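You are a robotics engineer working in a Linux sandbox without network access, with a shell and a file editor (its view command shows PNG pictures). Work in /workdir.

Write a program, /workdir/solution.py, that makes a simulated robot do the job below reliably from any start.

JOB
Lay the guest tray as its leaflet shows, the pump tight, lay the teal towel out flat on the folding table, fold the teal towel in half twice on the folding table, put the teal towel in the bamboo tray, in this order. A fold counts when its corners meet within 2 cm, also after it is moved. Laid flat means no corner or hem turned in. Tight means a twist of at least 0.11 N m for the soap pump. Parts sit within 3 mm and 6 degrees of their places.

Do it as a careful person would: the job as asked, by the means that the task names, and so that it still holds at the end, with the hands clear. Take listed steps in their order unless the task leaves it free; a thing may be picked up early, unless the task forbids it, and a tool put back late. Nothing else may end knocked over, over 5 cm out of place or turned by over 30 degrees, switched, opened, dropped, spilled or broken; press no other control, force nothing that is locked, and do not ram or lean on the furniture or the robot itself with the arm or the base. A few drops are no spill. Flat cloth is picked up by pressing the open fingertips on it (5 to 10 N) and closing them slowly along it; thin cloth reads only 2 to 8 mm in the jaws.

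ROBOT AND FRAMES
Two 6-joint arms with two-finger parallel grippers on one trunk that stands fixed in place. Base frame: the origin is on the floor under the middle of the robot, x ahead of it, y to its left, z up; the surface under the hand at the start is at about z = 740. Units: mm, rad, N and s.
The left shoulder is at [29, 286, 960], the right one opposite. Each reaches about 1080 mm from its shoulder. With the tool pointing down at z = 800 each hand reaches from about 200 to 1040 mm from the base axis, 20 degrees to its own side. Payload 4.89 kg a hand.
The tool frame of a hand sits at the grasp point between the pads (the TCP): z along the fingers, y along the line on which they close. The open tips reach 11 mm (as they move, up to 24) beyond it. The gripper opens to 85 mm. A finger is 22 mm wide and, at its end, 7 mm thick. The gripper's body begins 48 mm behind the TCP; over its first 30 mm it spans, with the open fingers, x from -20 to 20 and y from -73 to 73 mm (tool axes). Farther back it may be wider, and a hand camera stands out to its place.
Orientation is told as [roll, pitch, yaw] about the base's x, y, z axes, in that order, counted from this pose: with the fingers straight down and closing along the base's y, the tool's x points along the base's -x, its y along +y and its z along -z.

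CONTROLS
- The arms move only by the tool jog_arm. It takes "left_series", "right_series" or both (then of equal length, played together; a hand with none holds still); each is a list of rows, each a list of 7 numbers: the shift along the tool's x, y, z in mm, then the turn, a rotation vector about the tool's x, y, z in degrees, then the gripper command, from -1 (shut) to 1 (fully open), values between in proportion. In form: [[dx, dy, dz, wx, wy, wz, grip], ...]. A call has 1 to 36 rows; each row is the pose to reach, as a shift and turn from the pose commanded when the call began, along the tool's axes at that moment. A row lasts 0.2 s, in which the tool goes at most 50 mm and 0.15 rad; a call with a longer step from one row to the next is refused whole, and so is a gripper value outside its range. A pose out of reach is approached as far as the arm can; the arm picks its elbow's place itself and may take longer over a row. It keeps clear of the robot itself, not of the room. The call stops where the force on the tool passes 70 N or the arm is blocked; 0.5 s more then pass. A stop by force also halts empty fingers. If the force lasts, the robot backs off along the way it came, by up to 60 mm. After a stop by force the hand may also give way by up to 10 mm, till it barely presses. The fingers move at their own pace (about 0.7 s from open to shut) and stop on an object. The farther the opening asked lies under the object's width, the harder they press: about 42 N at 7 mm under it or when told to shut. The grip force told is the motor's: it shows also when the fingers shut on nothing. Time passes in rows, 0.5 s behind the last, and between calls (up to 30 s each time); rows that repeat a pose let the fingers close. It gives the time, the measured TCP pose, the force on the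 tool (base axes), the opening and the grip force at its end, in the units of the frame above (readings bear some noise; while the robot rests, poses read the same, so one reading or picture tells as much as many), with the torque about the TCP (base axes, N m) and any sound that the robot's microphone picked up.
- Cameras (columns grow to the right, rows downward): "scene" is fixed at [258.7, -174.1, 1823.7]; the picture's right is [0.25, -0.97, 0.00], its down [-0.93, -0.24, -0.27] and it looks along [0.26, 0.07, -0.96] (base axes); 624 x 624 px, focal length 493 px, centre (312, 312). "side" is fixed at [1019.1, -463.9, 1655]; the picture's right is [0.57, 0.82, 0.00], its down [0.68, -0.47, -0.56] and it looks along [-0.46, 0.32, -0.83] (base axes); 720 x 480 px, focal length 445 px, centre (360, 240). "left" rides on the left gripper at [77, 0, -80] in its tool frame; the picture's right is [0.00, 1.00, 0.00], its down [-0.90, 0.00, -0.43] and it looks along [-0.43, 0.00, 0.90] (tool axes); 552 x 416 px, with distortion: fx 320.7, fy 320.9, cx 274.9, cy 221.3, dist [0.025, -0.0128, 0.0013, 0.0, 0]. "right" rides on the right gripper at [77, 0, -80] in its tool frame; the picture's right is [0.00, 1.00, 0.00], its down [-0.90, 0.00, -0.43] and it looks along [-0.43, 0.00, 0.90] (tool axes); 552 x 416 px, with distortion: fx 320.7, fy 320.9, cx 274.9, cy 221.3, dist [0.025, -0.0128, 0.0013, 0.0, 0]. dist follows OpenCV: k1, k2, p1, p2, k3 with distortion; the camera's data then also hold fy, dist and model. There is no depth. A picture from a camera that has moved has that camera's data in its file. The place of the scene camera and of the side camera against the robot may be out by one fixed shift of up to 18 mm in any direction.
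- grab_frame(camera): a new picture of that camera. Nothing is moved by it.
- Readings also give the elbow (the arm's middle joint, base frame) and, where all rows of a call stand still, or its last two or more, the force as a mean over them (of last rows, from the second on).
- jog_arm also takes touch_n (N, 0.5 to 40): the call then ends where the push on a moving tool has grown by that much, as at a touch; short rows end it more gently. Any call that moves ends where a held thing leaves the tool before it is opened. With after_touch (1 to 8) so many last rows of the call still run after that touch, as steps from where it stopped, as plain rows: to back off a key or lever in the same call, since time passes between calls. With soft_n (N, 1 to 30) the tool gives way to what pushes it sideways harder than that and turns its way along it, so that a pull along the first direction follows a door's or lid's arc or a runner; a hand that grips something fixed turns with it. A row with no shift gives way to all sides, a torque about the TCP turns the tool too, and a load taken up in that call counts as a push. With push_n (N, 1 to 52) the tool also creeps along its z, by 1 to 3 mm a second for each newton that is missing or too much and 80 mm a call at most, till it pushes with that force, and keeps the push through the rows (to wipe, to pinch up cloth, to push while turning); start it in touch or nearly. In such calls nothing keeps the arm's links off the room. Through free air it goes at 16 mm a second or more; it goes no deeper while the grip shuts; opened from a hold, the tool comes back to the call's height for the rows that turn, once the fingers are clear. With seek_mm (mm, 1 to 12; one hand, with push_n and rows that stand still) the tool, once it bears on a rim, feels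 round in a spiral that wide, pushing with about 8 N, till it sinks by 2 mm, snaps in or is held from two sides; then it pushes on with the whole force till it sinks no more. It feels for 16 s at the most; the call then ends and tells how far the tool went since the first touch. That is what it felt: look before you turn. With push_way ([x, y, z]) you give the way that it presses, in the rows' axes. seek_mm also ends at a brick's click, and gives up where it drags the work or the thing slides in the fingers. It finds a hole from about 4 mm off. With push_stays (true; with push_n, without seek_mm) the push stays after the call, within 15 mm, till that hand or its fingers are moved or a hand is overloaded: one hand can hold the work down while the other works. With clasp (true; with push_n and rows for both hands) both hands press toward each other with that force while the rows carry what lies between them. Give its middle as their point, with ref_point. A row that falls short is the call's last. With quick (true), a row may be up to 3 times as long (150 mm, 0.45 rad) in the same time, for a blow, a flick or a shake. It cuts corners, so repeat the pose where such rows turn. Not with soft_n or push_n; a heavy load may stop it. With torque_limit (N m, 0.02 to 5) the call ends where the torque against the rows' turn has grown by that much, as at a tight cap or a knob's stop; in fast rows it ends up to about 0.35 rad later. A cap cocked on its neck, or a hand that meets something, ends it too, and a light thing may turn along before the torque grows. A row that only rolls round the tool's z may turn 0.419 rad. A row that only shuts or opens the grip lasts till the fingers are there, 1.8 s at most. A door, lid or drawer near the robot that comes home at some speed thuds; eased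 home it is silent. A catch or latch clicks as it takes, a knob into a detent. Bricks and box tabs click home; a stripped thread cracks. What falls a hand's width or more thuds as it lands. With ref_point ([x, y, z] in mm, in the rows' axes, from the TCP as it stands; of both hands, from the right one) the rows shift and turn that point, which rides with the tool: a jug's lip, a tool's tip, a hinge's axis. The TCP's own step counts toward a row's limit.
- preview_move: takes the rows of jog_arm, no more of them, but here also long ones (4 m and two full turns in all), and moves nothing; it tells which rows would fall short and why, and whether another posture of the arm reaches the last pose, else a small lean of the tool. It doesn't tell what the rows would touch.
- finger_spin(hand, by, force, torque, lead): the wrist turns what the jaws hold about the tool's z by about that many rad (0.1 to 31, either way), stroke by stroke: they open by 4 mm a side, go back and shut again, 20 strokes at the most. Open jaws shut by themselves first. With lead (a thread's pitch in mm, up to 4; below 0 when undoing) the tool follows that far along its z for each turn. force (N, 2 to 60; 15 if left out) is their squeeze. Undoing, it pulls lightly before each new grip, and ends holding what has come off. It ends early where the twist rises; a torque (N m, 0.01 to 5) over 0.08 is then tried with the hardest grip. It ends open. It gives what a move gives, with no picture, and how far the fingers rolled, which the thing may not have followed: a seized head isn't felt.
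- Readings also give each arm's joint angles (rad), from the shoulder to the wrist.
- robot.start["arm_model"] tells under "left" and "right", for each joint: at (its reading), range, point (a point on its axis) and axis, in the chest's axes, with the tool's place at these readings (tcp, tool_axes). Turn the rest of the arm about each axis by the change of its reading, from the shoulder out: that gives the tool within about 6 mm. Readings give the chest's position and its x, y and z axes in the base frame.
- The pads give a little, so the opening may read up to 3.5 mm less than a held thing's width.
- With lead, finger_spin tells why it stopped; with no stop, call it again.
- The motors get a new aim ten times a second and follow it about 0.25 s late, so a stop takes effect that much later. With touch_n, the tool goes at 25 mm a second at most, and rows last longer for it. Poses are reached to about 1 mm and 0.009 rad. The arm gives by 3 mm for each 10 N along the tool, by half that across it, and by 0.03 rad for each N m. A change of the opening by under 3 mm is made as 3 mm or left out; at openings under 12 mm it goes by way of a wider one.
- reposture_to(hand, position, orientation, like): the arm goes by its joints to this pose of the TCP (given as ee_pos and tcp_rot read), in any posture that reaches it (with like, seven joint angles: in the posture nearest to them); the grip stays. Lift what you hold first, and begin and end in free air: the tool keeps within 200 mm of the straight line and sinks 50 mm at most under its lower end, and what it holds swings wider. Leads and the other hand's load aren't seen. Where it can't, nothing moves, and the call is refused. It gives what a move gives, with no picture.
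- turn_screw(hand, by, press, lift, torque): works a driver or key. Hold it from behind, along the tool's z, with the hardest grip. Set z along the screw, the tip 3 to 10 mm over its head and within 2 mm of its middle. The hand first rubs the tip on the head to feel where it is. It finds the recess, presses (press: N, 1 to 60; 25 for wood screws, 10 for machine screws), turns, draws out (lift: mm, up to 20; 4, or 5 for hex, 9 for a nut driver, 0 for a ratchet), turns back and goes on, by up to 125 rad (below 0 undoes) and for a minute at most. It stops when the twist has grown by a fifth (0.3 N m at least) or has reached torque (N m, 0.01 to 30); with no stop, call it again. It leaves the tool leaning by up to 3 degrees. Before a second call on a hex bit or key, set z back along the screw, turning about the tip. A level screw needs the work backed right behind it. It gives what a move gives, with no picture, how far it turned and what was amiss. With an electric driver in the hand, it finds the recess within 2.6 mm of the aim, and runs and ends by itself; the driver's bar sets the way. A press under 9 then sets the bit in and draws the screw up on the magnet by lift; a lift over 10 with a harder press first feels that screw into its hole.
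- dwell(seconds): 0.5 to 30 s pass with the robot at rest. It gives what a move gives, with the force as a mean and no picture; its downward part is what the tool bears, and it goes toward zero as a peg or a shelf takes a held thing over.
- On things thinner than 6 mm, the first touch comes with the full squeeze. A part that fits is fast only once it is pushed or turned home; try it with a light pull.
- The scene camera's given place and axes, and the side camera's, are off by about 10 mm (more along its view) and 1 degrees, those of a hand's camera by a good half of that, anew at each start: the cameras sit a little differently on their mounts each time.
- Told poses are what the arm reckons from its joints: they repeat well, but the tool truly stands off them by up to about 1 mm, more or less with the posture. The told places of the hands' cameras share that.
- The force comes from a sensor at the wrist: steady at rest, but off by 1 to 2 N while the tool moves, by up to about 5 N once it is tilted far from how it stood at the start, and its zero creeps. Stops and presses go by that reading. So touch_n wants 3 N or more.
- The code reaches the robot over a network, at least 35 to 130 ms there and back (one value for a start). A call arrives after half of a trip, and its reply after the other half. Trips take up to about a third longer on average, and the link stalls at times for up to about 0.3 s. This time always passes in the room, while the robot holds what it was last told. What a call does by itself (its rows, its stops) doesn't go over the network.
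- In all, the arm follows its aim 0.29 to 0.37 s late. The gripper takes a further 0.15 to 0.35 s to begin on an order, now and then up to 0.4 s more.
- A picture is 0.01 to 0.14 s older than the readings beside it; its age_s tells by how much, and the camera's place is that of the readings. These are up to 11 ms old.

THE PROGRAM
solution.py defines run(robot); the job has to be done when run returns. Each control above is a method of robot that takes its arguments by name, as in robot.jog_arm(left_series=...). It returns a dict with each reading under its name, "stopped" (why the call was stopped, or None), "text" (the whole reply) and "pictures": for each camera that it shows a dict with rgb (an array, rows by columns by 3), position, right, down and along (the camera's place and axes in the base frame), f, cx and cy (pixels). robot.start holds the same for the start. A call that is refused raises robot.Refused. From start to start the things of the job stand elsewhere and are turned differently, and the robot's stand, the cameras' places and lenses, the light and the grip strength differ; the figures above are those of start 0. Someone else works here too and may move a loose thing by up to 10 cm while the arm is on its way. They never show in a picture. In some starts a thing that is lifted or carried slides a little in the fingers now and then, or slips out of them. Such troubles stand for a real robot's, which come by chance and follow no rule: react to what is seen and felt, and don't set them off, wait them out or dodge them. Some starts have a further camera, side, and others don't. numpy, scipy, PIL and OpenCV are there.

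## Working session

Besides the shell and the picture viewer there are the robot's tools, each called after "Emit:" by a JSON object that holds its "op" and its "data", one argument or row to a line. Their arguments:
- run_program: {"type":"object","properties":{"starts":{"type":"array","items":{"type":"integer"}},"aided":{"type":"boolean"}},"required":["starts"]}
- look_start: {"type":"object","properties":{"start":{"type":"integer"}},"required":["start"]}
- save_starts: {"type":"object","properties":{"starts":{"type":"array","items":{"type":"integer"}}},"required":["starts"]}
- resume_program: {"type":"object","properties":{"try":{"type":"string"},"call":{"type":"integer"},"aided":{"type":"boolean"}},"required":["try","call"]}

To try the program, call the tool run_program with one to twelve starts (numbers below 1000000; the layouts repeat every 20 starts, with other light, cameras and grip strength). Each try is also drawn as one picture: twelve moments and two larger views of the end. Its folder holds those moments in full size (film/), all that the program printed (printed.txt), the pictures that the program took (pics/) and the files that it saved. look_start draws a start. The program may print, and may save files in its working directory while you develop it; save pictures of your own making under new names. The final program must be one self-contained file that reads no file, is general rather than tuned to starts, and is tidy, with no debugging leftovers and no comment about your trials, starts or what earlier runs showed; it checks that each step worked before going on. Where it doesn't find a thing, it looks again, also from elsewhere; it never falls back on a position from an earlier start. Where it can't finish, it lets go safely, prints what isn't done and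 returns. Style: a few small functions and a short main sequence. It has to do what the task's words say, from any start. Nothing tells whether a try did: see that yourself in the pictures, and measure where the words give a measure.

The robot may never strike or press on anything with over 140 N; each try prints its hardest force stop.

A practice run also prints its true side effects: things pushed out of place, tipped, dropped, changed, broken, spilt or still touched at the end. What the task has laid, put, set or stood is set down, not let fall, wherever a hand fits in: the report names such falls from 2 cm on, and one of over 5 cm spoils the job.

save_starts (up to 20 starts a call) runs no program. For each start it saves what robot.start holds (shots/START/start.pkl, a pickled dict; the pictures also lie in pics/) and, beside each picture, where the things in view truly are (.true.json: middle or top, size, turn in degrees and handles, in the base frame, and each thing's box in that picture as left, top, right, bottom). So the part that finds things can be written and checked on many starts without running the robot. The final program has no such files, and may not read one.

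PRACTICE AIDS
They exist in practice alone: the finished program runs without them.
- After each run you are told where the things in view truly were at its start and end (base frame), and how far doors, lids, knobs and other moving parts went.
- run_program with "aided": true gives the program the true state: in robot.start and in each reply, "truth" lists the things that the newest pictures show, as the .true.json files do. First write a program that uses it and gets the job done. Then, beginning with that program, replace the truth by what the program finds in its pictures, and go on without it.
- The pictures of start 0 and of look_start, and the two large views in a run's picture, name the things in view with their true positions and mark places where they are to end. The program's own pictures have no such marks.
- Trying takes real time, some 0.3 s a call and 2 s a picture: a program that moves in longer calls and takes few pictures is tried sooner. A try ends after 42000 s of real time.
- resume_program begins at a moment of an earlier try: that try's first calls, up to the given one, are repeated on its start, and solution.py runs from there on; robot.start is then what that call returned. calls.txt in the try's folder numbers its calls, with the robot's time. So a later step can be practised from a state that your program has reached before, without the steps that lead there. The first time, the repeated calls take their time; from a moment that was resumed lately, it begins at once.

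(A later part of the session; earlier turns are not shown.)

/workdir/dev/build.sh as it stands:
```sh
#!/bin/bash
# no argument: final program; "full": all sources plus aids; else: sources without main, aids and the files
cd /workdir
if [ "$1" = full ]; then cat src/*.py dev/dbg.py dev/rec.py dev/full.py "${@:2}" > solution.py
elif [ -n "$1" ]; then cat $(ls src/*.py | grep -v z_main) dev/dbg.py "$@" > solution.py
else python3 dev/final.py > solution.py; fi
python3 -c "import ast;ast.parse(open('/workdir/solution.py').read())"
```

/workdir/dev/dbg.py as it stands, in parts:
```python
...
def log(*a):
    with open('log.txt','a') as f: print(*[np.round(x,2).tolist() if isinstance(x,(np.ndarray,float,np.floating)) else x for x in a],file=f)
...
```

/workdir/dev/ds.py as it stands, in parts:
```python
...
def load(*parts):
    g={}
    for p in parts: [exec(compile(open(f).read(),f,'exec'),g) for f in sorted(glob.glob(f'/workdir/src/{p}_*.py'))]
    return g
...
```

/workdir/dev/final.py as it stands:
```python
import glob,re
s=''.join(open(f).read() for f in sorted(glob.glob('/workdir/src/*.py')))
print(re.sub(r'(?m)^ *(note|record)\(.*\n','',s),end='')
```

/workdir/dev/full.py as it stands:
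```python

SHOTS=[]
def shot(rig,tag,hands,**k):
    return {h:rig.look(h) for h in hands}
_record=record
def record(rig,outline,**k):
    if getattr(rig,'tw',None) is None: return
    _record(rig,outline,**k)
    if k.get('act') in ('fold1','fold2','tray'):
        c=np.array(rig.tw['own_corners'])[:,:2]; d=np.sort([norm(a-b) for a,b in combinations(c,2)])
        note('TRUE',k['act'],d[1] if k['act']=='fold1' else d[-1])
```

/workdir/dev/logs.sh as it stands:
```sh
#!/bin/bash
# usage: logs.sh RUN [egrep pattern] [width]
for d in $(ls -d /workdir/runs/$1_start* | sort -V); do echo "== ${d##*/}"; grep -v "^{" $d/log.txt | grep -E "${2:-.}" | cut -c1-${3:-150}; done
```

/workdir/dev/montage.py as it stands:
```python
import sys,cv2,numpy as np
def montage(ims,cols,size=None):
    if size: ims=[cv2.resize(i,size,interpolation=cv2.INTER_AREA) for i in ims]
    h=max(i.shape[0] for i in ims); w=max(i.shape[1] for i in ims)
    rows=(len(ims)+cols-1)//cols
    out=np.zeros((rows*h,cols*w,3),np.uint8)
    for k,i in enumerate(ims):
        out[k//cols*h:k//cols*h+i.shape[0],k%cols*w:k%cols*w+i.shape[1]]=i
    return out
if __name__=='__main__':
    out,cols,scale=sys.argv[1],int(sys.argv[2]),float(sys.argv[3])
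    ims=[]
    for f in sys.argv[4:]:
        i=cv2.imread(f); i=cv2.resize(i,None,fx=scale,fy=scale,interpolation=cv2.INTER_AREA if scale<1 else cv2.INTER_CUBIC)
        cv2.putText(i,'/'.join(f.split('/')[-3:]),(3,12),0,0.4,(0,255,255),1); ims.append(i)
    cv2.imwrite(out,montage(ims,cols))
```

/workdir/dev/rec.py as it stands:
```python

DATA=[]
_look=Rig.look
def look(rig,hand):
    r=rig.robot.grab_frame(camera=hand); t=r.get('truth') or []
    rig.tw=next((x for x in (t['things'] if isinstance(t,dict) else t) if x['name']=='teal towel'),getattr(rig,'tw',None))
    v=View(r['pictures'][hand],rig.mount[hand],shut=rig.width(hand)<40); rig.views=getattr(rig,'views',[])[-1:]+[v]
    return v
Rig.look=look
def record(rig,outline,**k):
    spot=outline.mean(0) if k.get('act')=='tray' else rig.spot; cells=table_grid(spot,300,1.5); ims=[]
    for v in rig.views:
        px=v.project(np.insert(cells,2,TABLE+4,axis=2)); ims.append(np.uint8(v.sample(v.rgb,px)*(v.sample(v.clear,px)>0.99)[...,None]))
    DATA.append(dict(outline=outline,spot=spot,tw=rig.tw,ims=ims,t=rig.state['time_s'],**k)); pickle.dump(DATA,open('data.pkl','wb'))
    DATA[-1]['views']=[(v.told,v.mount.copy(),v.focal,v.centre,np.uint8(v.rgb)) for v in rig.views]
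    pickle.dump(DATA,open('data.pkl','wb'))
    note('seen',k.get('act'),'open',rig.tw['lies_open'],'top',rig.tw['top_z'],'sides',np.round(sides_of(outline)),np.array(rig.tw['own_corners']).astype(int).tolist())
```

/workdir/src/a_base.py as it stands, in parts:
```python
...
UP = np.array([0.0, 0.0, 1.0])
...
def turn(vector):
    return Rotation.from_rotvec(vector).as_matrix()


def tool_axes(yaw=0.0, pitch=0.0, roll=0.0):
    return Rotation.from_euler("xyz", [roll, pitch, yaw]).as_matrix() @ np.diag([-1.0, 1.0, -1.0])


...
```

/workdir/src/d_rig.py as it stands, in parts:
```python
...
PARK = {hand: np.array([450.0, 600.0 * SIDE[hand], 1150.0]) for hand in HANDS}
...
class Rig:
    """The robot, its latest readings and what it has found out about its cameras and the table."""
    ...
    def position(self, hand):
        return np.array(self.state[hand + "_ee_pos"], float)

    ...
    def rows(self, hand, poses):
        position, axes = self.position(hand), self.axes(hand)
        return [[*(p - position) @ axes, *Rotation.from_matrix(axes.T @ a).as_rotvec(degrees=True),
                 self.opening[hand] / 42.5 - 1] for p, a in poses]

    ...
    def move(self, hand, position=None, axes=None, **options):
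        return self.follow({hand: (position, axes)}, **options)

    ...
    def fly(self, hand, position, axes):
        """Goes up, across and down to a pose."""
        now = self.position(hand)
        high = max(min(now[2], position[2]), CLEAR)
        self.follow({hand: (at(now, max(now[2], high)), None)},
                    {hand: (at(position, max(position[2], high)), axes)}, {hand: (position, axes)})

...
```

```bash
cd /workdir && for s in 120 122 132 138; do echo == $s; grep -E "locate|truth|trouble|detail|result|fumbled|width" runs/036_start$s/log.txt | cut -c1-140 | awk '/result (bottle)/{print; exit} {print}'; done
```

```text
== 120
   truth square soap bottle [571.0, 256.0, 788.0] yaw -5.0 tilt 0 [744.0, 832.0]
  50.8 locate bottle left (44, 44, 73) [571.22, 256.07, 744.87, 1.47] 0.9
  74.8 fumbled
   truth square soap bottle [12483.0, -3688.0, -60013.0] yaw 50.0 tilt 107 [-60056.0, -59970.0]
   truth square soap bottle [12483.0, -3688.0, -60013.0] yaw 50.0 tilt 107 [-60056.0, -59970.0]
  97.0 locate bottle right (44, 44, 73) [586.04, 260.24, 729.55, 1.28] 0.07
 159.4 trouble lay_part Trouble('the bottle is not to be seen') 
   truth square soap bottle [12483.0, -3688.0, -60013.0] yaw 50.0 tilt 107 [-60056.0, -59970.0]
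 188.8 locate bottle left (44, 44, 73) [583.76, 259.9, 730.22, 1.24] 0.08
 245.4 trouble lay_part Trouble('the bottle is not to be seen') 
   truth square soap bottle [12483.0, -3688.0, -60013.0] yaw 50.0 tilt 107 [-60056.0, -59970.0]
 272.3 locate bottle right (44, 44, 73) [565.34, 273.2, 681.04, 1.49] 0.1
 336.7 trouble lay_part Trouble('the bottle is not to be seen') 
   truth square soap bottle [12483.0, -3688.0, -60013.0] yaw 50.0 tilt 107 [-60056.0, -59970.0]
 363.2 locate bottle right (44, 44, 73) [590.85, 269.57, 686.39, 1.44] 0.12
 426.2 trouble lay_part Trouble('the bottle is not to be seen') 
 437.3 result bottle False
== 122
   truth square soap bottle [566.0, 396.0, 788.0] yaw 7.0 tilt 0 [744.0, 832.0]
  51.0 locate bottle left (44, 44, 73) [565.16, 395.55, 744.44, 0.12] 0.91
  70.7 fumbled
   truth square soap bottle [546.0, 375.0, 766.0] yaw -66.0 tilt 90 [744.0, 788.0]
   truth square soap bottle [546.0, 375.0, 766.0] yaw -66.0 tilt 90 [744.0, 788.0]
  94.5 locate bottle left (73, 44, 44) [543.93, 381.07, 741.49, -1.29, -0.03, 0.02] 0.7
  99.0 detail 0 1.2400000095367432
 106.2 detail 1 4.199999809265137
 112.0 trouble lay_part Trouble('the fingers met something on their way down') 
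   truth square soap bottle [546.0, 375.0, 766.0] yaw -66.0 tilt 90 [744.0, 788.0]
 144.2 locate bottle left (73, 44, 44) [545.04, 382.28, 740.76, -1.29, -0.0, 0.05] 0.7
 148.8 detail 0 1.340000033378601
 156.1 detail 1 4.25
 162.0 trouble lay_part Trouble('the fingers met something on their way down') 
   truth square soap bottle [546.0, 375.0, 766.0] yaw -66.0 tilt 90 [744.0, 788.0]
 192.2 locate bottle left (73, 44, 44) [545.11, 382.49, 741.16, -1.29, 0.0, 0.05] 0.7
 196.5 detail 0 1.399999976158142
 203.7 detail 1 4.400000095367432
 209.5 trouble lay_part Trouble('the fingers met something on their way down') 
   truth square soap bottle [546.0, 375.0, 766.0] yaw -66.0 tilt 90 [744.0, 788.0]
 239.7 locate bottle left (73, 44, 44) [551.87, 384.1, 740.97, -1.29, -0.01, 0.24] 0.63
 244.3 detail 0 1.659999966621399
 251.7 detail 1 4.269999980926514
 257.4 trouble lay_part Trouble('the fingers met something on their way down') 
 269.7 result bottle False
== 132
   truth square soap bottle [617.0, 405.0, 788.0] yaw 3.0 tilt 0 [744.0, 832.0]
  49.4 locate bottle left (44, 44, 73) [616.68, 405.86, 744.21, 1.63] 0.9
  69.7 fumbled
   truth square soap bottle [577.0, 397.0, 784.0] yaw 5.0 tilt 59 [743.0, 826.0]
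 113.7 trouble lay_part Trouble('the bamboo tray is not seen well enough') 
 163.5 trouble lay_part Trouble('the bamboo tray is not seen well enough') 
 212.4 trouble lay_part Trouble('the bamboo tray is not seen well enough') 
 261.3 trouble lay_part Trouble('the bamboo tray is not seen well enough') 
 271.4 result bottle False
== 138
   truth square soap bottle [628.0, 398.0, 788.0] yaw 2.0 tilt 0 [744.0, 832.0]
  49.8 locate bottle left (44, 44, 73) [628.17, 397.68, 743.86, 1.62] 0.82
  69.0 fumbled
   truth square soap bottle [614.0, 377.0, 766.0] yaw 268.0 tilt 90 [744.0, 788.0]
   truth square soap bottle [614.0, 377.0, 766.0] yaw 268.0 tilt 90 [744.0, 788.0]
  92.7 locate bottle left (73, 44, 44) [617.87, 380.38, 741.15, 0.83, 0.02, -0.04] 0.86
  96.3 detail 0 5.139999866485596
 103.4 detail 1 1.5099999904632568
 112.6 trouble lay_part Trouble('the fingers met something on their way down') 
   truth square soap bottle [614.0, 376.0, 766.0] yaw 269.0 tilt 90 [744.0, 788.0]
 143.3 locate bottle left (73, 44, 44) [618.94, 380.27, 741.83, 0.84, -0.02, -0.05] 0.84
 146.6 detail 0 4.889999866485596
 153.9 detail 1 1.340000033378601
 163.6 trouble lay_part Trouble('the fingers met something on their way down') 
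   truth square soap bottle [614.0, 375.0, 766.0] yaw -90.0 tilt 90 [744.0, 788.0]
 192.6 locate bottle left (73, 44, 44) [619.1, 379.0, 741.17, 0.83, -0.01, -0.04] 0.81
 195.9 detail 0 4.889999866485596
 203.0 detail 1 1.7799999713897705
 212.6 trouble lay_part Trouble('the fingers met something on their way down') 
   truth square soap bottle [614.0, 374.0, 766.0] yaw -89.0 tilt 90 [744.0, 788.0]
 243.4 locate bottle left (73, 44, 44) [619.23, 377.37, 740.92, 0.82, 0.01, -0.04] 0.82
 246.7 detail 0 4.949999809265137
 253.8 detail 1 1.9299999475479126
 263.3 trouble lay_part Trouble('the fingers met something on their way down') 
 272.3 result bottle False
```

```bash
cd /workdir && dev/logs.sh 036 "result" 60 | tr '\n' ' ' | sed 's/==/\n==/g' | sed -E 's/ +[0-9.]+ result//g'; echo; for d in runs/036_start*; do echo == ${d##*_}; grep -E -A1 "dropped|sought [AB]|on bottle" $d/log.txt | grep -E "dropped|sought|on bottle|  pump" | awk '/dropped/{printf "drop "; next} /sought/{printf "%s ", $3; next} /  pump/{printf "yaw %s z %s | ", $5,$8; next} /on bottle/{print "spout",$7,$8}'; done
```

```text
== 036_start120 bottle False pump B False pump A False dish True soap True 
== 036_start122 bottle False pump B False pump A False dish True soap True 
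== 036_start123 bottle True pump A True pump B True dish True soap True 
== 036_start126 bottle True pump B True pump A True dish True soap False 
== 036_start127 bottle True pump A True pump B True dish True soap True 
== 036_start128 bottle True pump B True pump A True dish True soap True 
== 036_start129 bottle True pump B True pump A True dish True soap False 
== 036_start131 bottle True pump A True pump B True dish True soap True 
== 036_start132 bottle False pump A False pump B False dish False soap False 
== 036_start135 bottle True pump B True pump A True dish True soap True 
== 036_start136 bottle True pump B False pump A True dish True soap True 
== 036_start138 bottle False pump B False pump A False dish True soap True 
== start120
spout -35.12 0.24
drop yaw -122.0 z [769.0, | B yaw -64.0 z [759.0, | spout -38.09 0.23
drop yaw -129.0 z [767.0, | B yaw -72.0 z [754.0, | spout -43.16 0.24
drop yaw -68.0 z [770.0, | A yaw -68.0 z [755.0, | spout 22.87 0.25
drop yaw -75.0 z [773.0, | A yaw -75.0 z [758.0, | == start122
spout 147.45 0.23
drop yaw -50.0 z [768.0, | B yaw 7.0 z [754.0, | spout 145.48 0.23
== start123
drop yaw -98.0 z [781.0, | A yaw -101.0 z [777.0, | spout -5.15 0.59
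spout -5.2 0.61
drop yaw -155.0 z [777.0, | B yaw -153.0 z [777.0, | spout -63.25 0.64
== start126
drop yaw -154.0 z [781.0, | B yaw -97.0 z [781.0, | spout -65.16 0.56
spout -65.22 0.56
drop yaw -96.0 z [777.0, | A yaw -96.0 z [777.0, | spout -1.2 0.53
== start127
drop yaw -12.0 z [781.0, | A yaw -10.0 z [781.0, | spout -138.9 0.46
spout -136.95 0.53
drop yaw 166.0 z [777.0, | B yaw 169.0 z [777.0, | spout 169.94 0.49
== start128
drop yaw 115.0 z [781.0, | B yaw 168.0 z [777.0, | spout -9.76 0.49
spout -8.71 0.51
drop yaw 167.0 z [777.0, | A yaw 167.0 z [777.0, | spout -5.75 0.45
== start129
drop yaw -159.0 z [777.0, | B yaw -155.0 z [777.0, | spout -68.78 0.55
spout -69.85 0.53
drop yaw -96.0 z [777.0, | A yaw -96.0 z [777.0, | spout 2.21 0.56
== start131
drop yaw 173.0 z [777.0, | A yaw 174.0 z [777.0, | spout -7.19 0.51
spout -0.17 0.53
drop yaw 105.0 z [777.0, | B yaw 105.0 z [777.0, | spout -71.01 0.57
== start132
== start135
drop yaw 5.0 z [781.0, | B yaw 50.0 z [777.0, | spout 141.78 0.54
spout 140.81 0.53
drop yaw -13.0 z [780.0, | A yaw -11.0 z [781.0, | spout 44.68 0.54
== start136
drop yaw 165.0 z [781.0, | A yaw 165.0 z [781.0, | spout -89.03 0.58
== start138
spout 30.81 0.27
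drop yaw 4.0 z [768.0, | B yaw 61.0 z [753.0, | spout 41.82 0.26
drop yaw 23.0 z [769.0, | B yaw 81.0 z [754.0, | spout -113.11 0.3
drop yaw 56.0 z [769.0, | A yaw 56.0 z [751.0, | 
```

```bash
cd /workdir && echo; head -30 runs/036_start132/log.txt | cut -c1-150; echo == 126; sed -n '/result dish/,$p' runs/036_start126/log.txt | cut -c1-150; echo == 129;  sed -n '/result dish/,$p' runs/036_start129/log.txt | cut -c1-150
```

```text
  22.2 calibration right 0.51 [-0.0, 0.0, -0.0, -127.51, 33.71, 0.59] 1
  42.5 calibration left 0.78 [2.01, 4.24, 13.83, 1.11, -2.0, 1.18] 3
   truth square soap bottle [617.0, 405.0, 788.0] yaw 3.0 tilt 0 [744.0, 832.0]
  49.4 locate bottle left (44, 44, 73) [616.68, 405.86, 744.21, 1.63] 0.9
  69.7 fumbled
   truth square soap bottle [577.0, 397.0, 784.0] yaw 5.0 tilt 59 [743.0, 826.0]
  86.5 tray [1133.64, -11.07, 740.0, -1.47] 0.18
  97.0 tray [660.3, -277.01, 740.0, 0.4] 0.05
 108.6 tray [610.24, -294.81, 740.0, 0.45] 0.08
 113.7 trouble lay_part Trouble('the bamboo tray is not seen well enough') 
 135.2 tray [617.65, -290.55, 740.0, 0.44] 0.14
 146.8 tray [638.92, -277.76, 740.0, 0.42] 0.32
 158.4 tray [639.32, -277.69, 740.0, 0.42] 0.32
 163.5 trouble lay_part Trouble('the bamboo tray is not seen well enough') 
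 184.0 tray [661.25, -265.54, 740.0, 0.38] 0.12
 195.7 tray [639.0, -277.24, 740.0, 0.42] 0.31
 207.3 tray [638.76, -277.47, 740.0, 0.42] 0.32
 212.4 trouble lay_part Trouble('the bamboo tray is not seen well enough') 
 233.0 tray [577.2, -309.83, 740.0, 0.46] 0.08
 244.6 tray [638.73, -277.71, 740.0, 0.42] 0.32
 256.3 tray [638.87, -277.54, 740.0, 0.42] 0.33
 261.3 trouble lay_part Trouble('the bamboo tray is not seen well enough') 
 271.4 result bottle False
 281.4 tray [666.88, -279.63, 740.0, 0.53] 0.06
 293.1 tray [668.99, -273.71, 740.0, 0.34] 0.06
 304.7 tray [591.27, -297.94, 740.0, 0.41] 0.36
 309.7 trouble mount_pump Trouble('the bamboo tray is not seen well enough') 
 328.8 tray [473.62, -349.02, 740.0, 0.37] 0.06
 340.5 tray [638.61, -277.68, 740.0, 0.42] 0.34
 352.2 tray [638.85, -277.59, 740.0, 0.42] 0.33
== 126
 837.3 result dish True
   truth guest soap [309.0, 338.0, 755.0] yaw 0.0 tilt 0 [744.0, 766.0]
 846.0 locate soap left (38, 64, 22) [308.22, 337.42, 744.94, -0.02] 1.0
 854.2 trouble fumble Trouble('the arm does not get there') 
 876.6 tray [457.36, -282.79, 740.0, 0.41] 0.93
   truth guest soap [309.0, 338.0, 755.0] yaw 0.0 tilt 0 [744.0, 766.0]
 886.5 locate soap left (38, 64, 22) [308.54, 337.6, 744.42, -0.02] 1.0
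 894.4 trouble lay_part Trouble('the arm does not get there') 
 916.5 tray [457.38, -282.73, 740.0, 0.41] 0.93
   truth guest soap [309.0, 338.0, 755.0] yaw 0.0 tilt 0 [744.0, 766.0]
 926.5 locate soap left (38, 64, 22) [308.38, 337.51, 744.52, -0.02] 1.0
 934.8 trouble lay_part Trouble('the arm does not get there') 
 957.7 tray [457.47, -282.69, 740.0, 0.41] 0.94
   truth guest soap [309.0, 338.0, 755.0] yaw 0.0 tilt 0 [744.0, 766.0]
 967.6 locate soap left (38, 64, 22) [308.36, 337.36, 744.59, -0.02] 1.0
 973.0 trouble lay_part Trouble('the arm does not get there') 
 993.4 tray [457.39, -282.7, 740.0, 0.41] 0.93
   truth guest soap [309.0, 338.0, 755.0] yaw 0.0 tilt 0 [744.0, 766.0]
1003.5 locate soap left (38, 64, 22) [308.62, 337.48, 744.55, -0.02] 1.0
1009.0 trouble lay_part Trouble('the arm does not get there') 
1019.7 result soap False
== 129
 907.1 result dish True
   truth guest soap [363.0, 377.0, 755.0] yaw -3.0 tilt 0 [744.0, 766.0]
 914.5 locate soap left (38, 64, 22) [362.53, 375.85, 744.65, -0.05] 1.0
 932.7 fumbled
   truth guest soap [346.0, 376.0, 763.0] yaw 18.0 tilt 90 [744.0, 782.0]
 948.4 tray [490.73, -334.7, 740.0, 0.21] 0.92
   truth guest soap [346.0, 376.0, 763.0] yaw 18.0 tilt 90 [744.0, 782.0]
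 955.0 locate soap right (22, 64, 38) [346.68, 375.16, 744.44, 0.33, 0.01, -0.0] 1.0
   truth guest soap [346.0, 376.0, 763.0] yaw 18.0 tilt 90 [744.0, 782.0]
 966.0 locate soap left (22, 64, 38) [346.54, 374.83, 744.84, 0.32, -0.01, 0.01] 0.87
 967.6 detail 0 2.359999895095825
 975.0 detail 1 1.600000023841858
 983.0 trouble lay_part Trouble('the arm does not get there') 
1003.0 tray [490.73, -334.48, 740.0, 0.21] 0.92
   truth guest soap [346.0, 376.0, 763.0] yaw 18.0 tilt 90 [744.0, 782.0]
1012.4 locate soap left (22, 64, 38) [346.78, 375.0, 744.27, 0.32, -0.01, 0.01] 1.0
1014.0 detail 0 2.319999933242798
1021.4 detail 1 1.7000000476837158
1029.4 trouble lay_part Trouble('the arm does not get there') 
1049.3 tray [490.61, -334.6, 740.0, 0.21] 0.92
   truth guest soap [346.0, 376.0, 763.0] yaw 18.0 tilt 90 [744.0, 782.0]
1058.7 locate soap left (22, 64, 38) [346.86, 374.81, 744.95, 0.31, -0.01, -0.01] 1.0
1060.5 detail 0 2.3299999237060547
1067.8 detail 1 1.6299999952316284
1075.9 trouble lay_part Trouble('the arm does not get there') 
1097.2 tray [490.63, -334.52, 740.0, 0.2] 0.92
   truth guest soap [346.0, 376.0, 763.0] yaw 18.0 tilt 90 [744.0, 782.0]
1106.6 locate soap left (22, 64, 38) [346.85, 374.82, 744.59, 0.31, -0.01, -0.01] 1.0
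1108.3 detail 0 2.4000000953674316
1115.7 detail 1 1.7200000286102295
1123.7 trouble lay_part Trouble('the arm does not get there') 
1132.7 result soap False
```

```bash
cd /workdir && for s in 127 135; do echo == $s; sed -n '/result bottle/,/result dish/p' runs/036_start$s/log.txt | grep -v -E "twist|truth|locate|tray|seated|inserted"| cut -c1-130 | awk '/stroke/{printf "stroke %s Tz %s ", $3,$7; next} /  pump/{print "yaw",$5,"z",$8,"bottle",$11,$12; next} {print}'; done
```

```text
== 127
 139.7 result bottle True
 154.6 standing [620.74, 263.84, 754.0] [-1.0, 0.0, 0.0] 0.57
 166.5 close [620.32, 263.63, 754.0] [-1.0, -0.05, 0.0] 0.57
 186.6 drop 0 0 False [-0.33, 0.65, 40.1]
 195.2 dropped [-0.03, 0.55, 4.0] [-0.4, -0.4, 0.5]
yaw -12.0 z [781.0, bottle [696.0, -183.0,
 199.0 sought A 4.3 0
yaw -10.0 z [781.0, bottle [695.0, -184.0,
stroke 90.24 Tz 0.0 yaw -101.0 z [781.0, bottle [696.0, -184.0,
stroke 270.09 Tz 0.02 yaw 76.0 z [776.0, bottle [696.0, -184.0,
stroke 450.06 Tz 0.03 yaw -104.0 z [774.0, bottle [696.0, -183.0,
stroke 629.97 Tz 0.02 yaw 76.0 z [773.0, bottle [696.0, -183.0,
stroke 809.59 Tz 0.02 yaw -104.0 z [771.0, bottle [696.0, -183.0,
stroke 840.41 Tz 0.2 yaw -134.0 z [771.0, bottle [696.0, -184.0,
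 318.7 on bottle [1.07, 0.28, 27.0] -138.9 0.46
 318.7 result pump A True
 338.6 on bottle [1.39, -0.52, 27.0] -136.95 0.53
stroke -32.49 Tz -0.03 yaw -105.0 z [771.0, bottle [696.0, -184.0,
stroke -212.05 Tz -0.03 yaw 74.0 z [773.0, bottle [696.0, -184.0,
stroke -391.73 Tz -0.04 yaw -106.0 z [774.0, bottle [696.0, -184.0,
stroke -571.53 Tz -0.04 yaw 72.0 z [776.0, bottle [696.0, -184.0,
stroke -751.32 Tz -0.01 yaw -108.0 z [777.0, bottle [696.0, -184.0,
 444.5 drop 0 0 False [-0.03, -0.28, 39.3]
 453.4 dropped [-0.23, -0.08, 2.1] [0.2, 0.4, 0.3]
yaw 166.0 z [777.0, bottle [696.0, -184.0,
 456.4 sought B 0.5 0
yaw 169.0 z [777.0, bottle [697.0, -183.0,
stroke 89.21 Tz 0.02 yaw 84.0 z [776.0, bottle [697.0, -184.0,
stroke 269.12 Tz 0.02 yaw -95.0 z [775.0, bottle [696.0, -184.0,
stroke 448.97 Tz 0.02 yaw 90.0 z [774.0, bottle [697.0, -184.0,
stroke 629.28 Tz -0.01 yaw -91.0 z [772.0, bottle [697.0, -184.0,
stroke 725.99 Tz 0.17 yaw 174.0 z [771.0, bottle [697.0, -184.0,
 561.3 on bottle [-0.07, 0.46, 27.0] 169.94 0.49
 561.3 result pump B True
 594.1 fumbled
 682.4 sought [0.1, 0.33, 1.3] None
 701.6 result dish True
== 135
 224.1 result bottle True
 238.1 standing [568.84, 381.0, 754.0] [-0.97, 0.24, 0.0] 0.49
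 249.9 close [570.15, 378.66, 754.0] [-1.0, 0.0, 0.0] 0.6
 288.5 standing [494.92, -65.98, 754.0] [-0.5, 0.87, 0.0] 0.29
 288.5 lying [490.16, -114.3, 772.47] [0.07, 0.99, -0.09] 0.93
 318.2 close [489.33, -115.4, 772.72] [0.08, 0.97, -0.23] 0.85
 330.8 lying grip 58 False 15.09
 357.6 handed [1.8, -0.8, -0.2] [-4.2, 0.7, 1.9]
 377.0 drop 0 0 False [0.13, 0.67, 40.2]
 383.0 dropped [0.43, -0.03, 4.8] [0.0, 0.3, -0.2]
yaw 5.0 z [781.0, bottle [658.0, -252.0,
 385.6 sought B 0.2 0
yaw 50.0 z [777.0, bottle [659.0, -252.0,
stroke 89.67 Tz 0.04 yaw -37.0 z [776.0, bottle [659.0, -252.0,
stroke 269.63 Tz 0.03 yaw 145.0 z [775.0, bottle [659.0, -251.0,
stroke 449.94 Tz 0.02 yaw -37.0 z [773.0, bottle [659.0, -251.0,
stroke 630.14 Tz 0.02 yaw 143.0 z [772.0, bottle [659.0, -251.0,
stroke 725.88 Tz 0.2 yaw 53.0 z [771.0, bottle [659.0, -252.0,
 490.6 on bottle [0.9, 0.65, 27.0] 141.78 0.54
 490.6 result pump B True
 510.5 on bottle [0.79, 0.95, 27.0] 140.81 0.53
stroke -122.04 Tz -0.01 yaw 154.0 z [772.0, bottle [659.0, -252.0,
stroke -301.6 Tz -0.03 yaw -26.0 z [774.0, bottle [659.0, -251.0,
stroke -481.4 Tz -0.01 yaw 153.0 z [775.0, bottle [659.0, -251.0,
stroke -661.19 Tz -0.01 yaw -27.0 z [777.0, bottle [659.0, -251.0,
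stroke -841.1 Tz 0.0 yaw 153.0 z [777.0, bottle [659.0, -251.0,
 623.4 drop 0 0 False [0.12, -0.45, 39.9]
 627.8 dropped [-0.28, -0.55, 3.4] [0.1, 0.2, 0.7]
yaw -13.0 z [780.0, bottle [659.0, -251.0,
 631.5 sought A 3.4 0
yaw -11.0 z [781.0, bottle [658.0, -252.0,
stroke 90.24 Tz 0.02 yaw -101.0 z [777.0, bottle [659.0, -250.0,
stroke 270.38 Tz 0.0 yaw 79.0 z [775.0, bottle [660.0, -251.0,
stroke 450.4 Tz 0.02 yaw -101.0 z [774.0, bottle [659.0, -251.0,
stroke 630.37 Tz 0.04 yaw 79.0 z [772.0, bottle [659.0, -251.0,
stroke 751.26 Tz 0.19 yaw -40.0 z [771.0, bottle [659.0, -251.0,
 734.4 on bottle [1.1, -0.55, 27.0] 44.68 0.54
 734.4 result pump A True
 763.6 fumbled
 839.1 trouble lay_part Trouble('stopped in row 1 (right hand): the held thing left the tool; the commanded pose is now the measur
 933.5 result dish True
```

```bash
cd /workdir && ls runs/036_start127; grep -E "^ *[0-9]+" runs/036_start127/calls.txt | awk '$2>452 && $2<462' | cut -c1-400 | head; sed -n 1,3p runs/036_start127/calls.txt | cut -c1-300; grep -n -E "45[3-9]\.[0-9]" runs/036_start127/calls.txt | cut -c1-400; echo; grep -E "(84[6-9]|85[0-4])\.[0-9]" runs/036_start126/calls.txt | cut -c1-400; grep -h calibration runs/03[3-6]*/log.txt | awk '{print $3,$4}' | sort | awk '{a[$1]=a[$1]" "$2} END{for(k in a) print k, a[k]}'
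```

```text
calls.txt
film
film.png
log.txt
pics
printed.txt
solution.py
views.pkl
243 453.4 s jog_arm
244 453.4 s grab_frame
245 456.4 s jog_arm
246 456.5 s grab_frame
247 460.0 s jog_arm
248 460.1 s grab_frame
1 2.2 s jog_arm
2 2.3 s grab_frame
3 2.4 s grab_frame
243:243 453.4 s jog_arm
244:244 453.4 s grab_frame
245:245 456.4 s jog_arm
246:246 456.5 s grab_frame

407 846.0 s jog_arm
408 846.1 s grab_frame
409 846.3 s grab_frame
410 846.4 s grab_frame
411 851.2 s jog_arm
412 854.2 s jog_arm
left  0.71 0.73 0.73 0.73 0.74 0.75 0.75 0.75 0.75 0.76 0.76 0.76 0.76 0.76 0.77 0.77 0.77 0.77 0.77 0.77 0.78 0.78 0.78 0.78 0.78 0.78 0.78 0.79 0.79 0.79 0.79 0.79 0.79 0.8 0.8 0.8 0.8 0.81 0.82 0.82 0.82 0.82 0.82 0.83 0.83 0.83 0.85 0.87
right  0 0 0.51 1.0 1.0 1.0 1.0 1.0 1.0 1.0 1.0 1.0 1.0 1.0 1.0 1.0 1.0 1.0 1.0 1.0 1.0 1.0 1.0 1.0 1.0 1.0 1.0 1.0 1.0 1.0 1.0 1.0 1.0 1.0 1.0 1.0 1.0 1.0 1.0 1.0 1.0 1.0 1.0 1.0 1.0 1.0 1.0 1.0 1.0 1.0
```

```bash
cd /workdir && grep -h calibration runs/0[1-3]*/log.txt | sed -E 's/.*calibration (\w+) ([0-9.]+) \[(.*)\].*/\2, \3/' | python3 -c "
import sys,numpy as np
a=np.array([eval(l) for l in sys.stdin if l.count(',')==6]); print(len(a)); np.set_printoptions(precision=1,suppress=True)
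print(np.percentile(abs(a),[50,90,99,100],axis=0)); print(a[np.argsort(-np.linalg.norm(a[:,4:],axis=1))[:5]])"; cat dev/t_pv.py | head -30; python3 - <<'E'
import pickle
s=pickle.load(open('/workdir/shots/0/start.pkl','rb'))
for j in s['arm_model']['left']['joints'] if 'joints' in s['arm_model']['left'] else s['arm_model']['left'].items(): print(j)
E
```

```text
206
[[  0.8   1.6   2.4   4.2   3.9   4.9   5.2]
 [  1.    5.4   4.8  10.5  10.8  11.6  18.2]
 [  1.    8.3   8.7  18.   16.2  19.3  27.7]
 [  1.    9.2   9.3  21.9 127.5  33.7  40.6]]
[[   0.5   -0.     0.    -0.  -127.5   33.7    0.6]
 [   1.     0.7    2.     1.2   -0.1  -19.5   40.6]
 [   0.7    1.4    1.1    8.6   13.3   14.5  -28.5]
 [   1.     2.2    3.4    3.9   -4.2  -21.8   22.8]
 [   0.8   -0.7    3.1   -5.1  -12.2    8.6  -27.7]]
from ds import *
from montage import montage
globals().update(load('a','b','c'))
def calibrated(D,T):
    m=np.zeros(6); V=[View(d['pic'],m) for d in D if d['hand']=='left' and d['tag']!='far']
    sh=[BOTTLE,DISH,SOAP]; P,q=calibrate(V[:5],[(s,detect(V[0],s,744)) for s in sh]); return V,dict(zip(sh,P))
if __name__=='__main__':
    ims=[]
    for n,D,T in datasets():
        V,P=calibrated(D,T); c=np.array(T['soap pump']['centre'])
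        for v in (V[0],V[5],V[6],V[7]):
            q=v.project(c); k=230/(150*v.scale(c)); M=np.array([[k,0,115-k*q[0]],[0,k,115-k*q[1]]])
            im=cv2.warpAffine(v.rgb,M,(230,230),flags=cv2.INTER_CUBIC)[...,::-1].clip(0,255).astype(np.uint8).copy(); cv2.putText(im,n,(2,12),0,.4,(0,255,255)); ims.append(im)
    cv2.imwrite('../view/m.png',montage(ims,8))
('at', [0.22672, 0.06999, 0.0, 1.67412, 1.74498, 1.57097, 0.22619])
('range', [[-2.96706, 2.96706], [-1.65806, 1.95477], [0.0, 0.0], [0.03491, 2.86234], [-1.15192, 4.76475], [-2.96706, 2.96706], [-3.05433, 3.05433]])
('point', [[60.0, 420.0, 0.0], [29.0, 285.5, 0.0], [29.0, 285.5, 0.0], [87.4, 406.5, 424.0], [463.7, 319.7, 356.3], [435.1, 196.0, 356.3], [532.7, 173.5, 256.4]])
('axis', [[0.0, 0.0, -1.0], [0.2247, 0.9744, 0.0], [0.0, 0.0, 0.0], [0.2247, 0.9744, 0.0], [-0.2247, -0.9744, 0.0], [0.9744, -0.2247, 0.0009], [-0.0009, 0.0, 1.0]])
('slides', [False, False, False, False, False, False, False])
('tcp', [532.8, 173.5, 114.4])
('tool_axes', [[-1.0, 0.0005, -0.0009], [0.0005, 1.0, 0.0], [0.0009, 0.0, -1.0]])
```

```bash
cd /workdir/dev && cat > e9.py <<'E'

def pv(rig,hand,p,a,tag):
    r=rig.robot.preview_move(**{hand+'_series':rig.rows(hand,[(p,a)])}); log(tag,hand,np.round(p),r['text'][:330].replace('\n',' '),[k for k in r if k not in rig.state])
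def run(robot):
    rig=Rig(robot); rig.park('left')
    rig.fly('right',np.array([450,200,930.]),tool_axes(np.pi/2))
    P=np.array([309,337,774.])
    pv(rig,'right',P,tool_axes(np.pi/2),'a'); pv(rig,'right',P+UP*150,tool_axes(np.pi/2),'up'); pv(rig,'right',P,tool_axes(0),'b')
    for park in ([450,600,1150],[350,700,1150],[200,800,1150],[600,550,1250],[650,450,1400],[60,850,1150]):
        rig.move('left',np.array(park,float),tool_axes()); log('park',rig.position('left'),rig.state['left_elbow'],rig.state['left_joint angles'])
        for x in (330,309,280,250):
            for y in (250,337,400):
                r=rig.robot.preview_move(right_series=rig.rows('right',[(np.array([x,y,930.]),tool_axes(np.pi/2)),(np.array([x,y,774.]),tool_axes(np.pi/2))])); log('  ',x,y,r['text'][:110].replace('\n',' '))
    rig.move('left',PARK['left'],tool_axes()); rig.park('right'); rig.fly('left',np.array([450,337,930.]),tool_axes(np.pi/2))
    for lean in (0,.15,.3,.45):
        for x in (346,309,280):
            for z in (930,860,774):
                r=rig.robot.preview_move(left_series=rig.rows('left',[(np.array([x,337,z]),turn([0,lean,0])@tool_axes(np.pi/2))])); log('  ',lean,x,z,r['text'][:130].replace('\n',' '))
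E
./build.sh dev/e9.py
```

```text
(no output)
```

Emit:
{"op": "run_program", "data": {
  "starts": [6],
  "aided": true
}}

```text
start 6: the program ran to its end; ended at 41 s after 122 calls; force stops 0; side effects: none; picture: runs/037_start6/film.png
truly, at the start (base frame, mm): bamboo tray middle [458.0, -281.0, 750.0], turned -67.0 degrees; square soap bottle middle [471.0, 373.0, 788.0], turned -90.0 degrees; soap dish middle [386.0, 338.0, 757.0], turned -90.0 degrees; guest soap middle [309.0, 337.0, 755.0], turned -90.0 degrees; soap pump middle [463.0, 303.0, 801.0], turned -90.0 degrees; teal towel middle [455.0, 84.0, 761.0], its own corners [[472.0, 89.0, 743.0], [575.0, 89.0, 754.0], [423.0, 119.0, 780.0], [326.0, 177.0, 743.0]], 24% lying open; folding table top [640.0, -230.0, 740.0], turned -90.0 degrees; bamboo tray top [416.0, -299.0, 745.0], turned -67.0 degrees; guest tray leaflet middle [772.0, -28.0, 873.0], turned -91.0 degrees; soap things tray middle [391.0, 338.0, 773.0], turned -90.0 degrees
truly, at the end (base frame, mm): bamboo tray middle [458.0, -281.0, 750.0], turned -67.0 degrees; square soap bottle middle [471.0, 373.0, 788.0], turned -90.0 degrees; soap dish middle [386.0, 338.0, 757.0], turned -90.0 degrees; guest soap middle [309.0, 337.0, 755.0], turned -90.0 degrees; soap pump middle [463.0, 303.0, 801.0], turned -90.0 degrees; teal towel middle [455.0, 84.0, 761.0], its own corners [[472.0, 89.0, 743.0], [575.0, 89.0, 754.0], [423.0, 119.0, 780.0], [326.0, 177.0, 743.0]], 24% lying open; folding table top [640.0, -230.0, 740.0], turned -90.0 degrees; bamboo tray top [416.0, -299.0, 745.0], turned -67.0 degrees; soap things tray middle [391.0, 338.0, 773.0], turned -90.0 degrees
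```

```bash
cd /workdir && cut -c1-420 runs/037_start6/log.txt | head -3;  tail -n +4 runs/037_start6/log.txt | cut -c1-135
```

```text
a right [309.0, 337.0, 774.0] every row is in reach ['every row is in reach']
up right [309.0, 337.0, 924.0] every row is in reach ['every row is in reach']
b right [309.0, 337.0, 774.0] every row is in reach ['every row is in reach']
park [450.1, 600.1, 1150.1] [3.7, 358.0, 1377.2] [-0.749, -0.197, 0.0, 1.73, 1.531, 1.571, -0.749]
   330 250 every row is in reach
   330 337 every row is in reach
   330 400 every row is in reach
   309 250 every row is in reach
   309 337 right hand would fall short: row 2 (row 2: the arm would meet the other arm; short by 152.0 mm and 0.0 rad; an
   309 400 right hand would fall short: row 2 (row 2: the arm would meet the other arm; short by 41.0 mm and 0.0 rad; no 
   280 250 right hand would fall short: row 1, 2 (row 1: the arm would meet the other arm; short by 8.0 mm and 0.0 rad; a
   280 337 right hand would fall short: row 1, 2 (row 1: the arm would meet the other arm; short by 38.0 mm and 0.0 rad; 
   280 400 right hand would fall short: row 2 (row 2: the arm would meet the other arm; short by 78.0 mm and 0.0 rad; no 
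   250 250 right hand would fall short: row 1, 2 (row 1: the arm would meet the other arm; short by 32.0 mm and 0.0 rad; 
   250 337 right hand would fall short: row 1, 2 (row 1: the arm would meet the other arm; short by 71.0 mm and 0.0 rad; 
   250 400 right hand would fall short: row 1, 2 (row 1: the arm would meet the other arm; short by 84.0 mm and 0.0 rad; 
park [349.4, 699.2, 1149.9] [16.0, 316.0, 1369.9] [-1.108, -0.267, 0.0, 1.782, 1.513, 1.567, -1.11]
   330 250 every row is in reach
   330 337 right hand would fall short: row 1, 2 (row 1: the arm would meet the other arm; short by 11.0 mm and 0.0 rad; 
   330 400 right hand would fall short: row 1, 2 (row 1: the arm would meet the other arm; short by 13.0 mm and 0.0 rad; 
   309 250 every row is in reach
   309 337 right hand would fall short: row 1, 2 (row 1: the arm would meet the other arm; short by 34.0 mm and 0.0 rad; 
   309 400 right hand would fall short: row 1, 2 (row 1: the arm would meet the other arm; short by 52.0 mm and 0.0 rad; 
   280 250 every row is in reach
   280 337 right hand would fall short: row 1, 2 (row 1: the arm would meet the other arm; short by 61.0 mm and 0.0 rad; 
   280 400 right hand would fall short: row 1, 2 (row 1: the arm would meet the other arm; short by 90.0 mm and 0.0 rad; 
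   250 250 right hand would fall short: row 1, 2 (row 1: the arm would meet the other arm; short by 18.0 mm and 0.0 rad; 
   250 337 right hand would fall short: row 1, 2 (row 1: the arm would meet the other arm; short by 88.0 mm and 0.0 rad; 
   250 400 right hand would fall short: row 1, 2 (row 1: the arm would meet the other arm; short by 119.0 mm and 0.0 rad;
park [200.4, 800.8, 1150.6] [65.0, 312.0, 1371.3] [-1.555, -0.258, 0.0, 1.773, 1.513, 1.569, -1.555]
   330 250 every row is in reach
   330 337 right hand would fall short: row 1, 2 (row 1: the arm would meet the other arm; short by 6.0 mm and 0.0 rad; a
   330 400 right hand would fall short: row 1, 2 (row 1: the arm would meet the other arm; short by 41.0 mm and 0.0 rad; 
   309 250 every row is in reach
   309 337 right hand would fall short: row 1, 2 (row 1: the arm would meet the other arm; short by 20.0 mm and 0.0 rad; 
   309 400 right hand would fall short: row 1, 2 (row 1: the arm would meet the other arm; short by 63.0 mm and 0.0 rad; 
   280 250 every row is in reach
   280 337 right hand would fall short: row 1, 2 (row 1: the arm would meet the other arm; short by 37.0 mm and 0.0 rad; 
   280 400 right hand would fall short: row 1, 2 (row 1: the arm would meet the other arm; short by 86.0 mm and 0.0 rad; 
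   250 250 every row is in reach
   250 337 right hand would fall short: row 1, 2 (row 1: the arm would meet the other arm; short by 53.0 mm and 0.0 rad; 
   250 400 right hand would fall short: row 1, 2 (row 1: the arm would meet the other arm; short by 107.0 mm and 0.0 rad;
park [600.1, 548.7, 1248.2] [119.0, 442.8, 1380.0] [-0.476, 0.148, 0.0, 1.136, 1.285, 1.574, -0.476]
   330 250 every row is in reach
   330 337 every row is in reach
   330 400 every row is in reach
   309 250 every row is in reach
   309 337 every row is in reach
   309 400 every row is in reach
   280 250 every row is in reach
   280 337 right hand would fall short: row 2 (row 2: the arm would meet the other arm; short by 18.0 mm and 0.0 rad; no 
   280 400 right hand would fall short: row 1, 2 (row 1: the arm would meet the other arm; short by 7.0 mm and 0.0 rad; n
   250 250 right hand would fall short: row 1, 2 (row 1: the arm would meet the other arm; short by 22.0 mm and 0.0 rad; 
   250 337 right hand would fall short: row 1, 2 (row 1: the arm would meet the other arm; short by 38.0 mm and 0.0 rad; 
   250 400 right hand would fall short: row 1, 2 (row 1: the arm would meet the other arm; short by 38.0 mm and 0.0 rad; 
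park [646.0, 458.1, 1386.8] [284.2, 481.0, 1316.0] [-0.295, 0.578, 0.0, 0.072, 0.658, 1.574, -0.295]
   330 250 right hand would fall short: row 1 (row 1: the arm would meet the other arm; short by 20.0 mm and 0.0 rad; ano
   330 337 right hand would fall short: row 1, 2 (row 1: the arm would meet the other arm; short by 91.0 mm and 0.0 rad; 
   330 400 right hand would fall short: row 1, 2 (row 1: the arm would meet the other arm; short by 137.0 mm and 0.0 rad;
   309 250 right hand would fall short: row 1 (row 1: the arm would meet the other arm; short by 33.0 mm and 0.0 rad; ano
   309 337 right hand would fall short: row 1, 2 (row 1: the arm would meet the other arm; short by 106.0 mm and 0.0 rad;
   309 400 right hand would fall short: row 1, 2 (row 1: the arm would meet the other arm; short by 153.0 mm and 0.0 rad;
   280 250 right hand would fall short: row 1 (row 1: the arm would meet the other arm; short by 48.0 mm and 0.0 rad; ano
   280 337 right hand would fall short: row 1, 2 (row 1: the arm would meet the other arm; short by 125.0 mm and 0.0 rad;
   280 400 right hand would fall short: row 1, 2 (row 1: the arm would meet the other arm; short by 172.0 mm and 0.0 rad;
   250 250 right hand would fall short: row 1, 2 (row 1: the arm would meet the other arm; short by 22.0 mm and 0.0 rad; 
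   250 337 right hand would fall short: row 1, 2 (row 1: the arm would meet the other arm; short by 147.0 mm and 0.0 rad;
   250 400 right hand would fall short: row 1, 2 (row 1: the arm would meet the other arm; short by 191.0 mm and 0.0 rad;
park [57.9, 849.3, 1151.0] [92.8, 342.9, 1377.0] [-1.892, -0.197, 0.0, 1.726, 1.529, 1.573, -1.892]
   330 250 every row is in reach
   330 337 every row is in reach
   330 400 right hand would fall short: row 1, 2 (row 1: the arm would meet the other arm; short by 12.0 mm and 0.0 rad; 
   309 250 every row is in reach
   309 337 every row is in reach
   309 400 right hand would fall short: row 1, 2 (row 1: the arm would meet the other arm; short by 27.0 mm and 0.0 rad; 
   280 250 every row is in reach
   280 337 every row is in reach
   280 400 right hand would fall short: row 1, 2 (row 1: the arm would meet the other arm; short by 45.0 mm and 0.0 rad; 
   250 250 every row is in reach
   250 337 right hand would fall short: row 1, 2 (row 1: the arm would meet the other arm; short by 14.0 mm and 0.0 rad; 
   250 400 right hand would fall short: row 1, 2 (row 1: the arm would meet the other arm; short by 59.0 mm and 0.0 rad; 
   0 346 930 every row is in reach
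   0 346 860 every row is in reach
   0 346 774 every row is in reach
   0 309 930 every row is in reach
   0 309 860 every row is in reach
   0 309 774 left hand would fall short: row 1 (row 1: the arm would meet the robot's body; short by 12.0 mm and 0.0 rad; no clear post
   0 280 930 every row is in reach
   0 280 860 every row is in reach
   0 280 774 left hand would fall short: row 1 (row 1: the arm would meet the robot's body; short by 40.0 mm and 0.0 rad; another postu
   0.15 346 930 every row is in reach
   0.15 346 860 every row is in reach
   0.15 346 774 every row is in reach
   0.15 309 930 every row is in reach
   0.15 309 860 every row is in reach
   0.15 309 774 every row is in reach
   0.15 280 930 every row is in reach
   0.15 280 860 every row is in reach
   0.15 280 774 every row is in reach
   0.3 346 930 every row is in reach
   0.3 346 860 every row is in reach
   0.3 346 774 every row is in reach
   0.3 309 930 every row is in reach
   0.3 309 860 every row is in reach
   0.3 309 774 every row is in reach
   0.3 280 930 every row is in reach
   0.3 280 860 every row is in reach
   0.3 280 774 every row is in reach
   0.45 346 930 every row is in reach
   0.45 346 860 every row is in reach
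   0.45 346 774 every row is in reach
   0.45 309 930 every row is in reach
   0.45 309 860 every row is in reach
   0.45 309 774 every row is in reach
   0.45 280 930 every row is in reach
   0.45 280 860 every row is in reach
   0.45 280 774 every row is in reach
```

```bash
cd /workdir/dev && cat > t_v.py <<'E'
import pickle,sys,cv2,numpy as np
from montage import montage
ims=[]
for s in sys.argv[2:]:
    s,k=s.split(':'); V=pickle.load(open(f'../runs/{sys.argv[1]}_start{s}/views.pkl','rb'))[int(k)]
    for v in V['views']:
        im=v[4][...,::-1].copy(); cv2.putText(im,s+':'+k,(4,16),0,.6,(0,0,255),2); ims.append(im[:330,60:500])
cv2.imwrite('../view/m.png',montage(ims,4))
E
python3 t_v.py 036 122:1 138:1 135:1 123:1; for s in 123 126 127 128 129 131 135 136 122 138 120; do echo == $s; grep -A1 fumbled ../runs/036_start$s/log.txt | grep truth | cut -c9-100; done; grep -E "locate|truth|trouble|detail|result|width" ../runs/036_start135/log.txt | cut -c1-140 | awk '/result (bottle)/{print; exit} {print}'
```

```text
== 123
 square soap bottle [645.0, 275.0, 770.0] yaw -22.0 tilt 101 [738.0, 802.0]
 soap dish [524.0, 242.0, 762.0] yaw -31.0 tilt 5 [744.0, 780.0]
== 126
 square soap bottle [542.0, 347.0, 769.0] yaw -43.0 tilt 98 [739.0, 800.0]
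 soap dish [409.0, 318.0, 757.0] yaw 22.0 tilt 0 [744.0, 771.0]
== 127
 square soap bottle [630.0, 306.0, 788.0] yaw -12.0 tilt 0 [744.0, 832.0]
 soap dish [556.0, 318.0, 757.0] yaw 19.0 tilt 0 [744.0, 771.0]
 guest soap [512.0, 270.0, 755.0] yaw -11.0 tilt 0 [744.0, 766.0]
== 128
 square soap bottle [507.0, 279.0, 766.0] yaw 229.0 tilt 90 [744.0, 788.0]
 soap dish [417.0, 266.0, 757.0] yaw -37.0 tilt 0 [744.0, 771.0]
 guest soap [374.0, 231.0, 755.0] yaw 265.0 tilt 180 [744.0, 766.0]
== 129
 square soap bottle [492.0, 423.0, 779.0] yaw -23.0 tilt 82 [744.0, 814.0]
 soap dish [450.0, 363.0, 757.0] yaw -39.0 tilt 0 [744.0, 771.0]
 guest soap [346.0, 376.0, 763.0] yaw 18.0 tilt 90 [744.0, 782.0]
== 131
 square soap bottle [582.0, 319.0, 762.0] yaw 177.0 tilt 90 [740.0, 784.0]
 soap dish [432.0, 207.0, 757.0] yaw 32.0 tilt 0 [744.0, 771.0]
 guest soap [395.0, 66.0, 759.0] yaw 84.0 tilt 90 [740.0, 778.0]
== 135
 square soap bottle [636.0, 438.0, 769.0] yaw 0.0 tilt 104 [738.0, 801.0]
 soap dish [473.0, 429.0, 757.0] yaw -2.0 tilt 0 [744.0, 771.0]
 guest soap [416.0, 441.0, 755.0] yaw 103.0 tilt 180 [744.0, 766.0]
== 136
 square soap bottle [531.0, 364.0, 769.0] yaw 177.0 tilt 98 [739.0, 799.0]
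 guest soap [364.0, 235.0, 755.0] yaw -86.0 tilt 0 [744.0, 766.0]
== 122
 square soap bottle [546.0, 375.0, 766.0] yaw -66.0 tilt 90 [744.0, 788.0]
== 138
 square soap bottle [614.0, 377.0, 766.0] yaw 268.0 tilt 90 [744.0, 788.0]
 guest soap [475.0, 382.0, 755.0] yaw 9.0 tilt 0 [744.0, 766.0]
== 120
 square soap bottle [12483.0, -3688.0, -60013.0] yaw 50.0 tilt 107 [-60056.0, -59970.0]
 soap dish [454.0, 207.0, 757.0] yaw -36.0 tilt 0 [744.0, 771.0]
   truth square soap bottle [570.0, 450.0, 788.0] yaw 0.0 tilt 0 [744.0, 832.0]
  48.0 locate bottle left (44, 44, 73) [570.3, 449.12, 744.13, 0.01] 0.93
   truth square soap bottle [636.0, 438.0, 769.0] yaw 0.0 tilt 104 [738.0, 801.0]
   truth square soap bottle [636.0, 438.0, 769.0] yaw 0.0 tilt 104 [738.0, 801.0]
  90.0 locate bottle left (73, 44, 44) [630.97, 437.62, 744.06, 0.04, 0.09, -0.0] 0.9
   truth square soap bottle [636.0, 438.0, 769.0] yaw 0.0 tilt 104 [738.0, 801.0]
  95.2 locate bottle left (73, 44, 44) [628.11, 437.13, 746.69, 0.03, 0.17, -0.0] 0.89
  97.4 detail 0 0.5600000023841858
 104.6 detail 1 3.9000000953674316
   truth square soap bottle [502.0, -97.0, 762.0] yaw 270.0 tilt 90 [740.0, 784.0]
 136.2 locate bottle right (73, 44, 44) [505.44, -89.62, 737.17, -1.57, -0.01, 0.06] 0.66
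 141.8 detail 0 1.0800000429153442
 149.2 detail 1 5.960000038146973
   truth square soap bottle [501.0, -121.0, 784.0] yaw 93.0 tilt 0 [740.0, 828.0]
 182.2 locate bottle right (44, 44, 73) [501.59, -120.97, 741.62, 0.04] 0.81
 224.1 result bottle True
```

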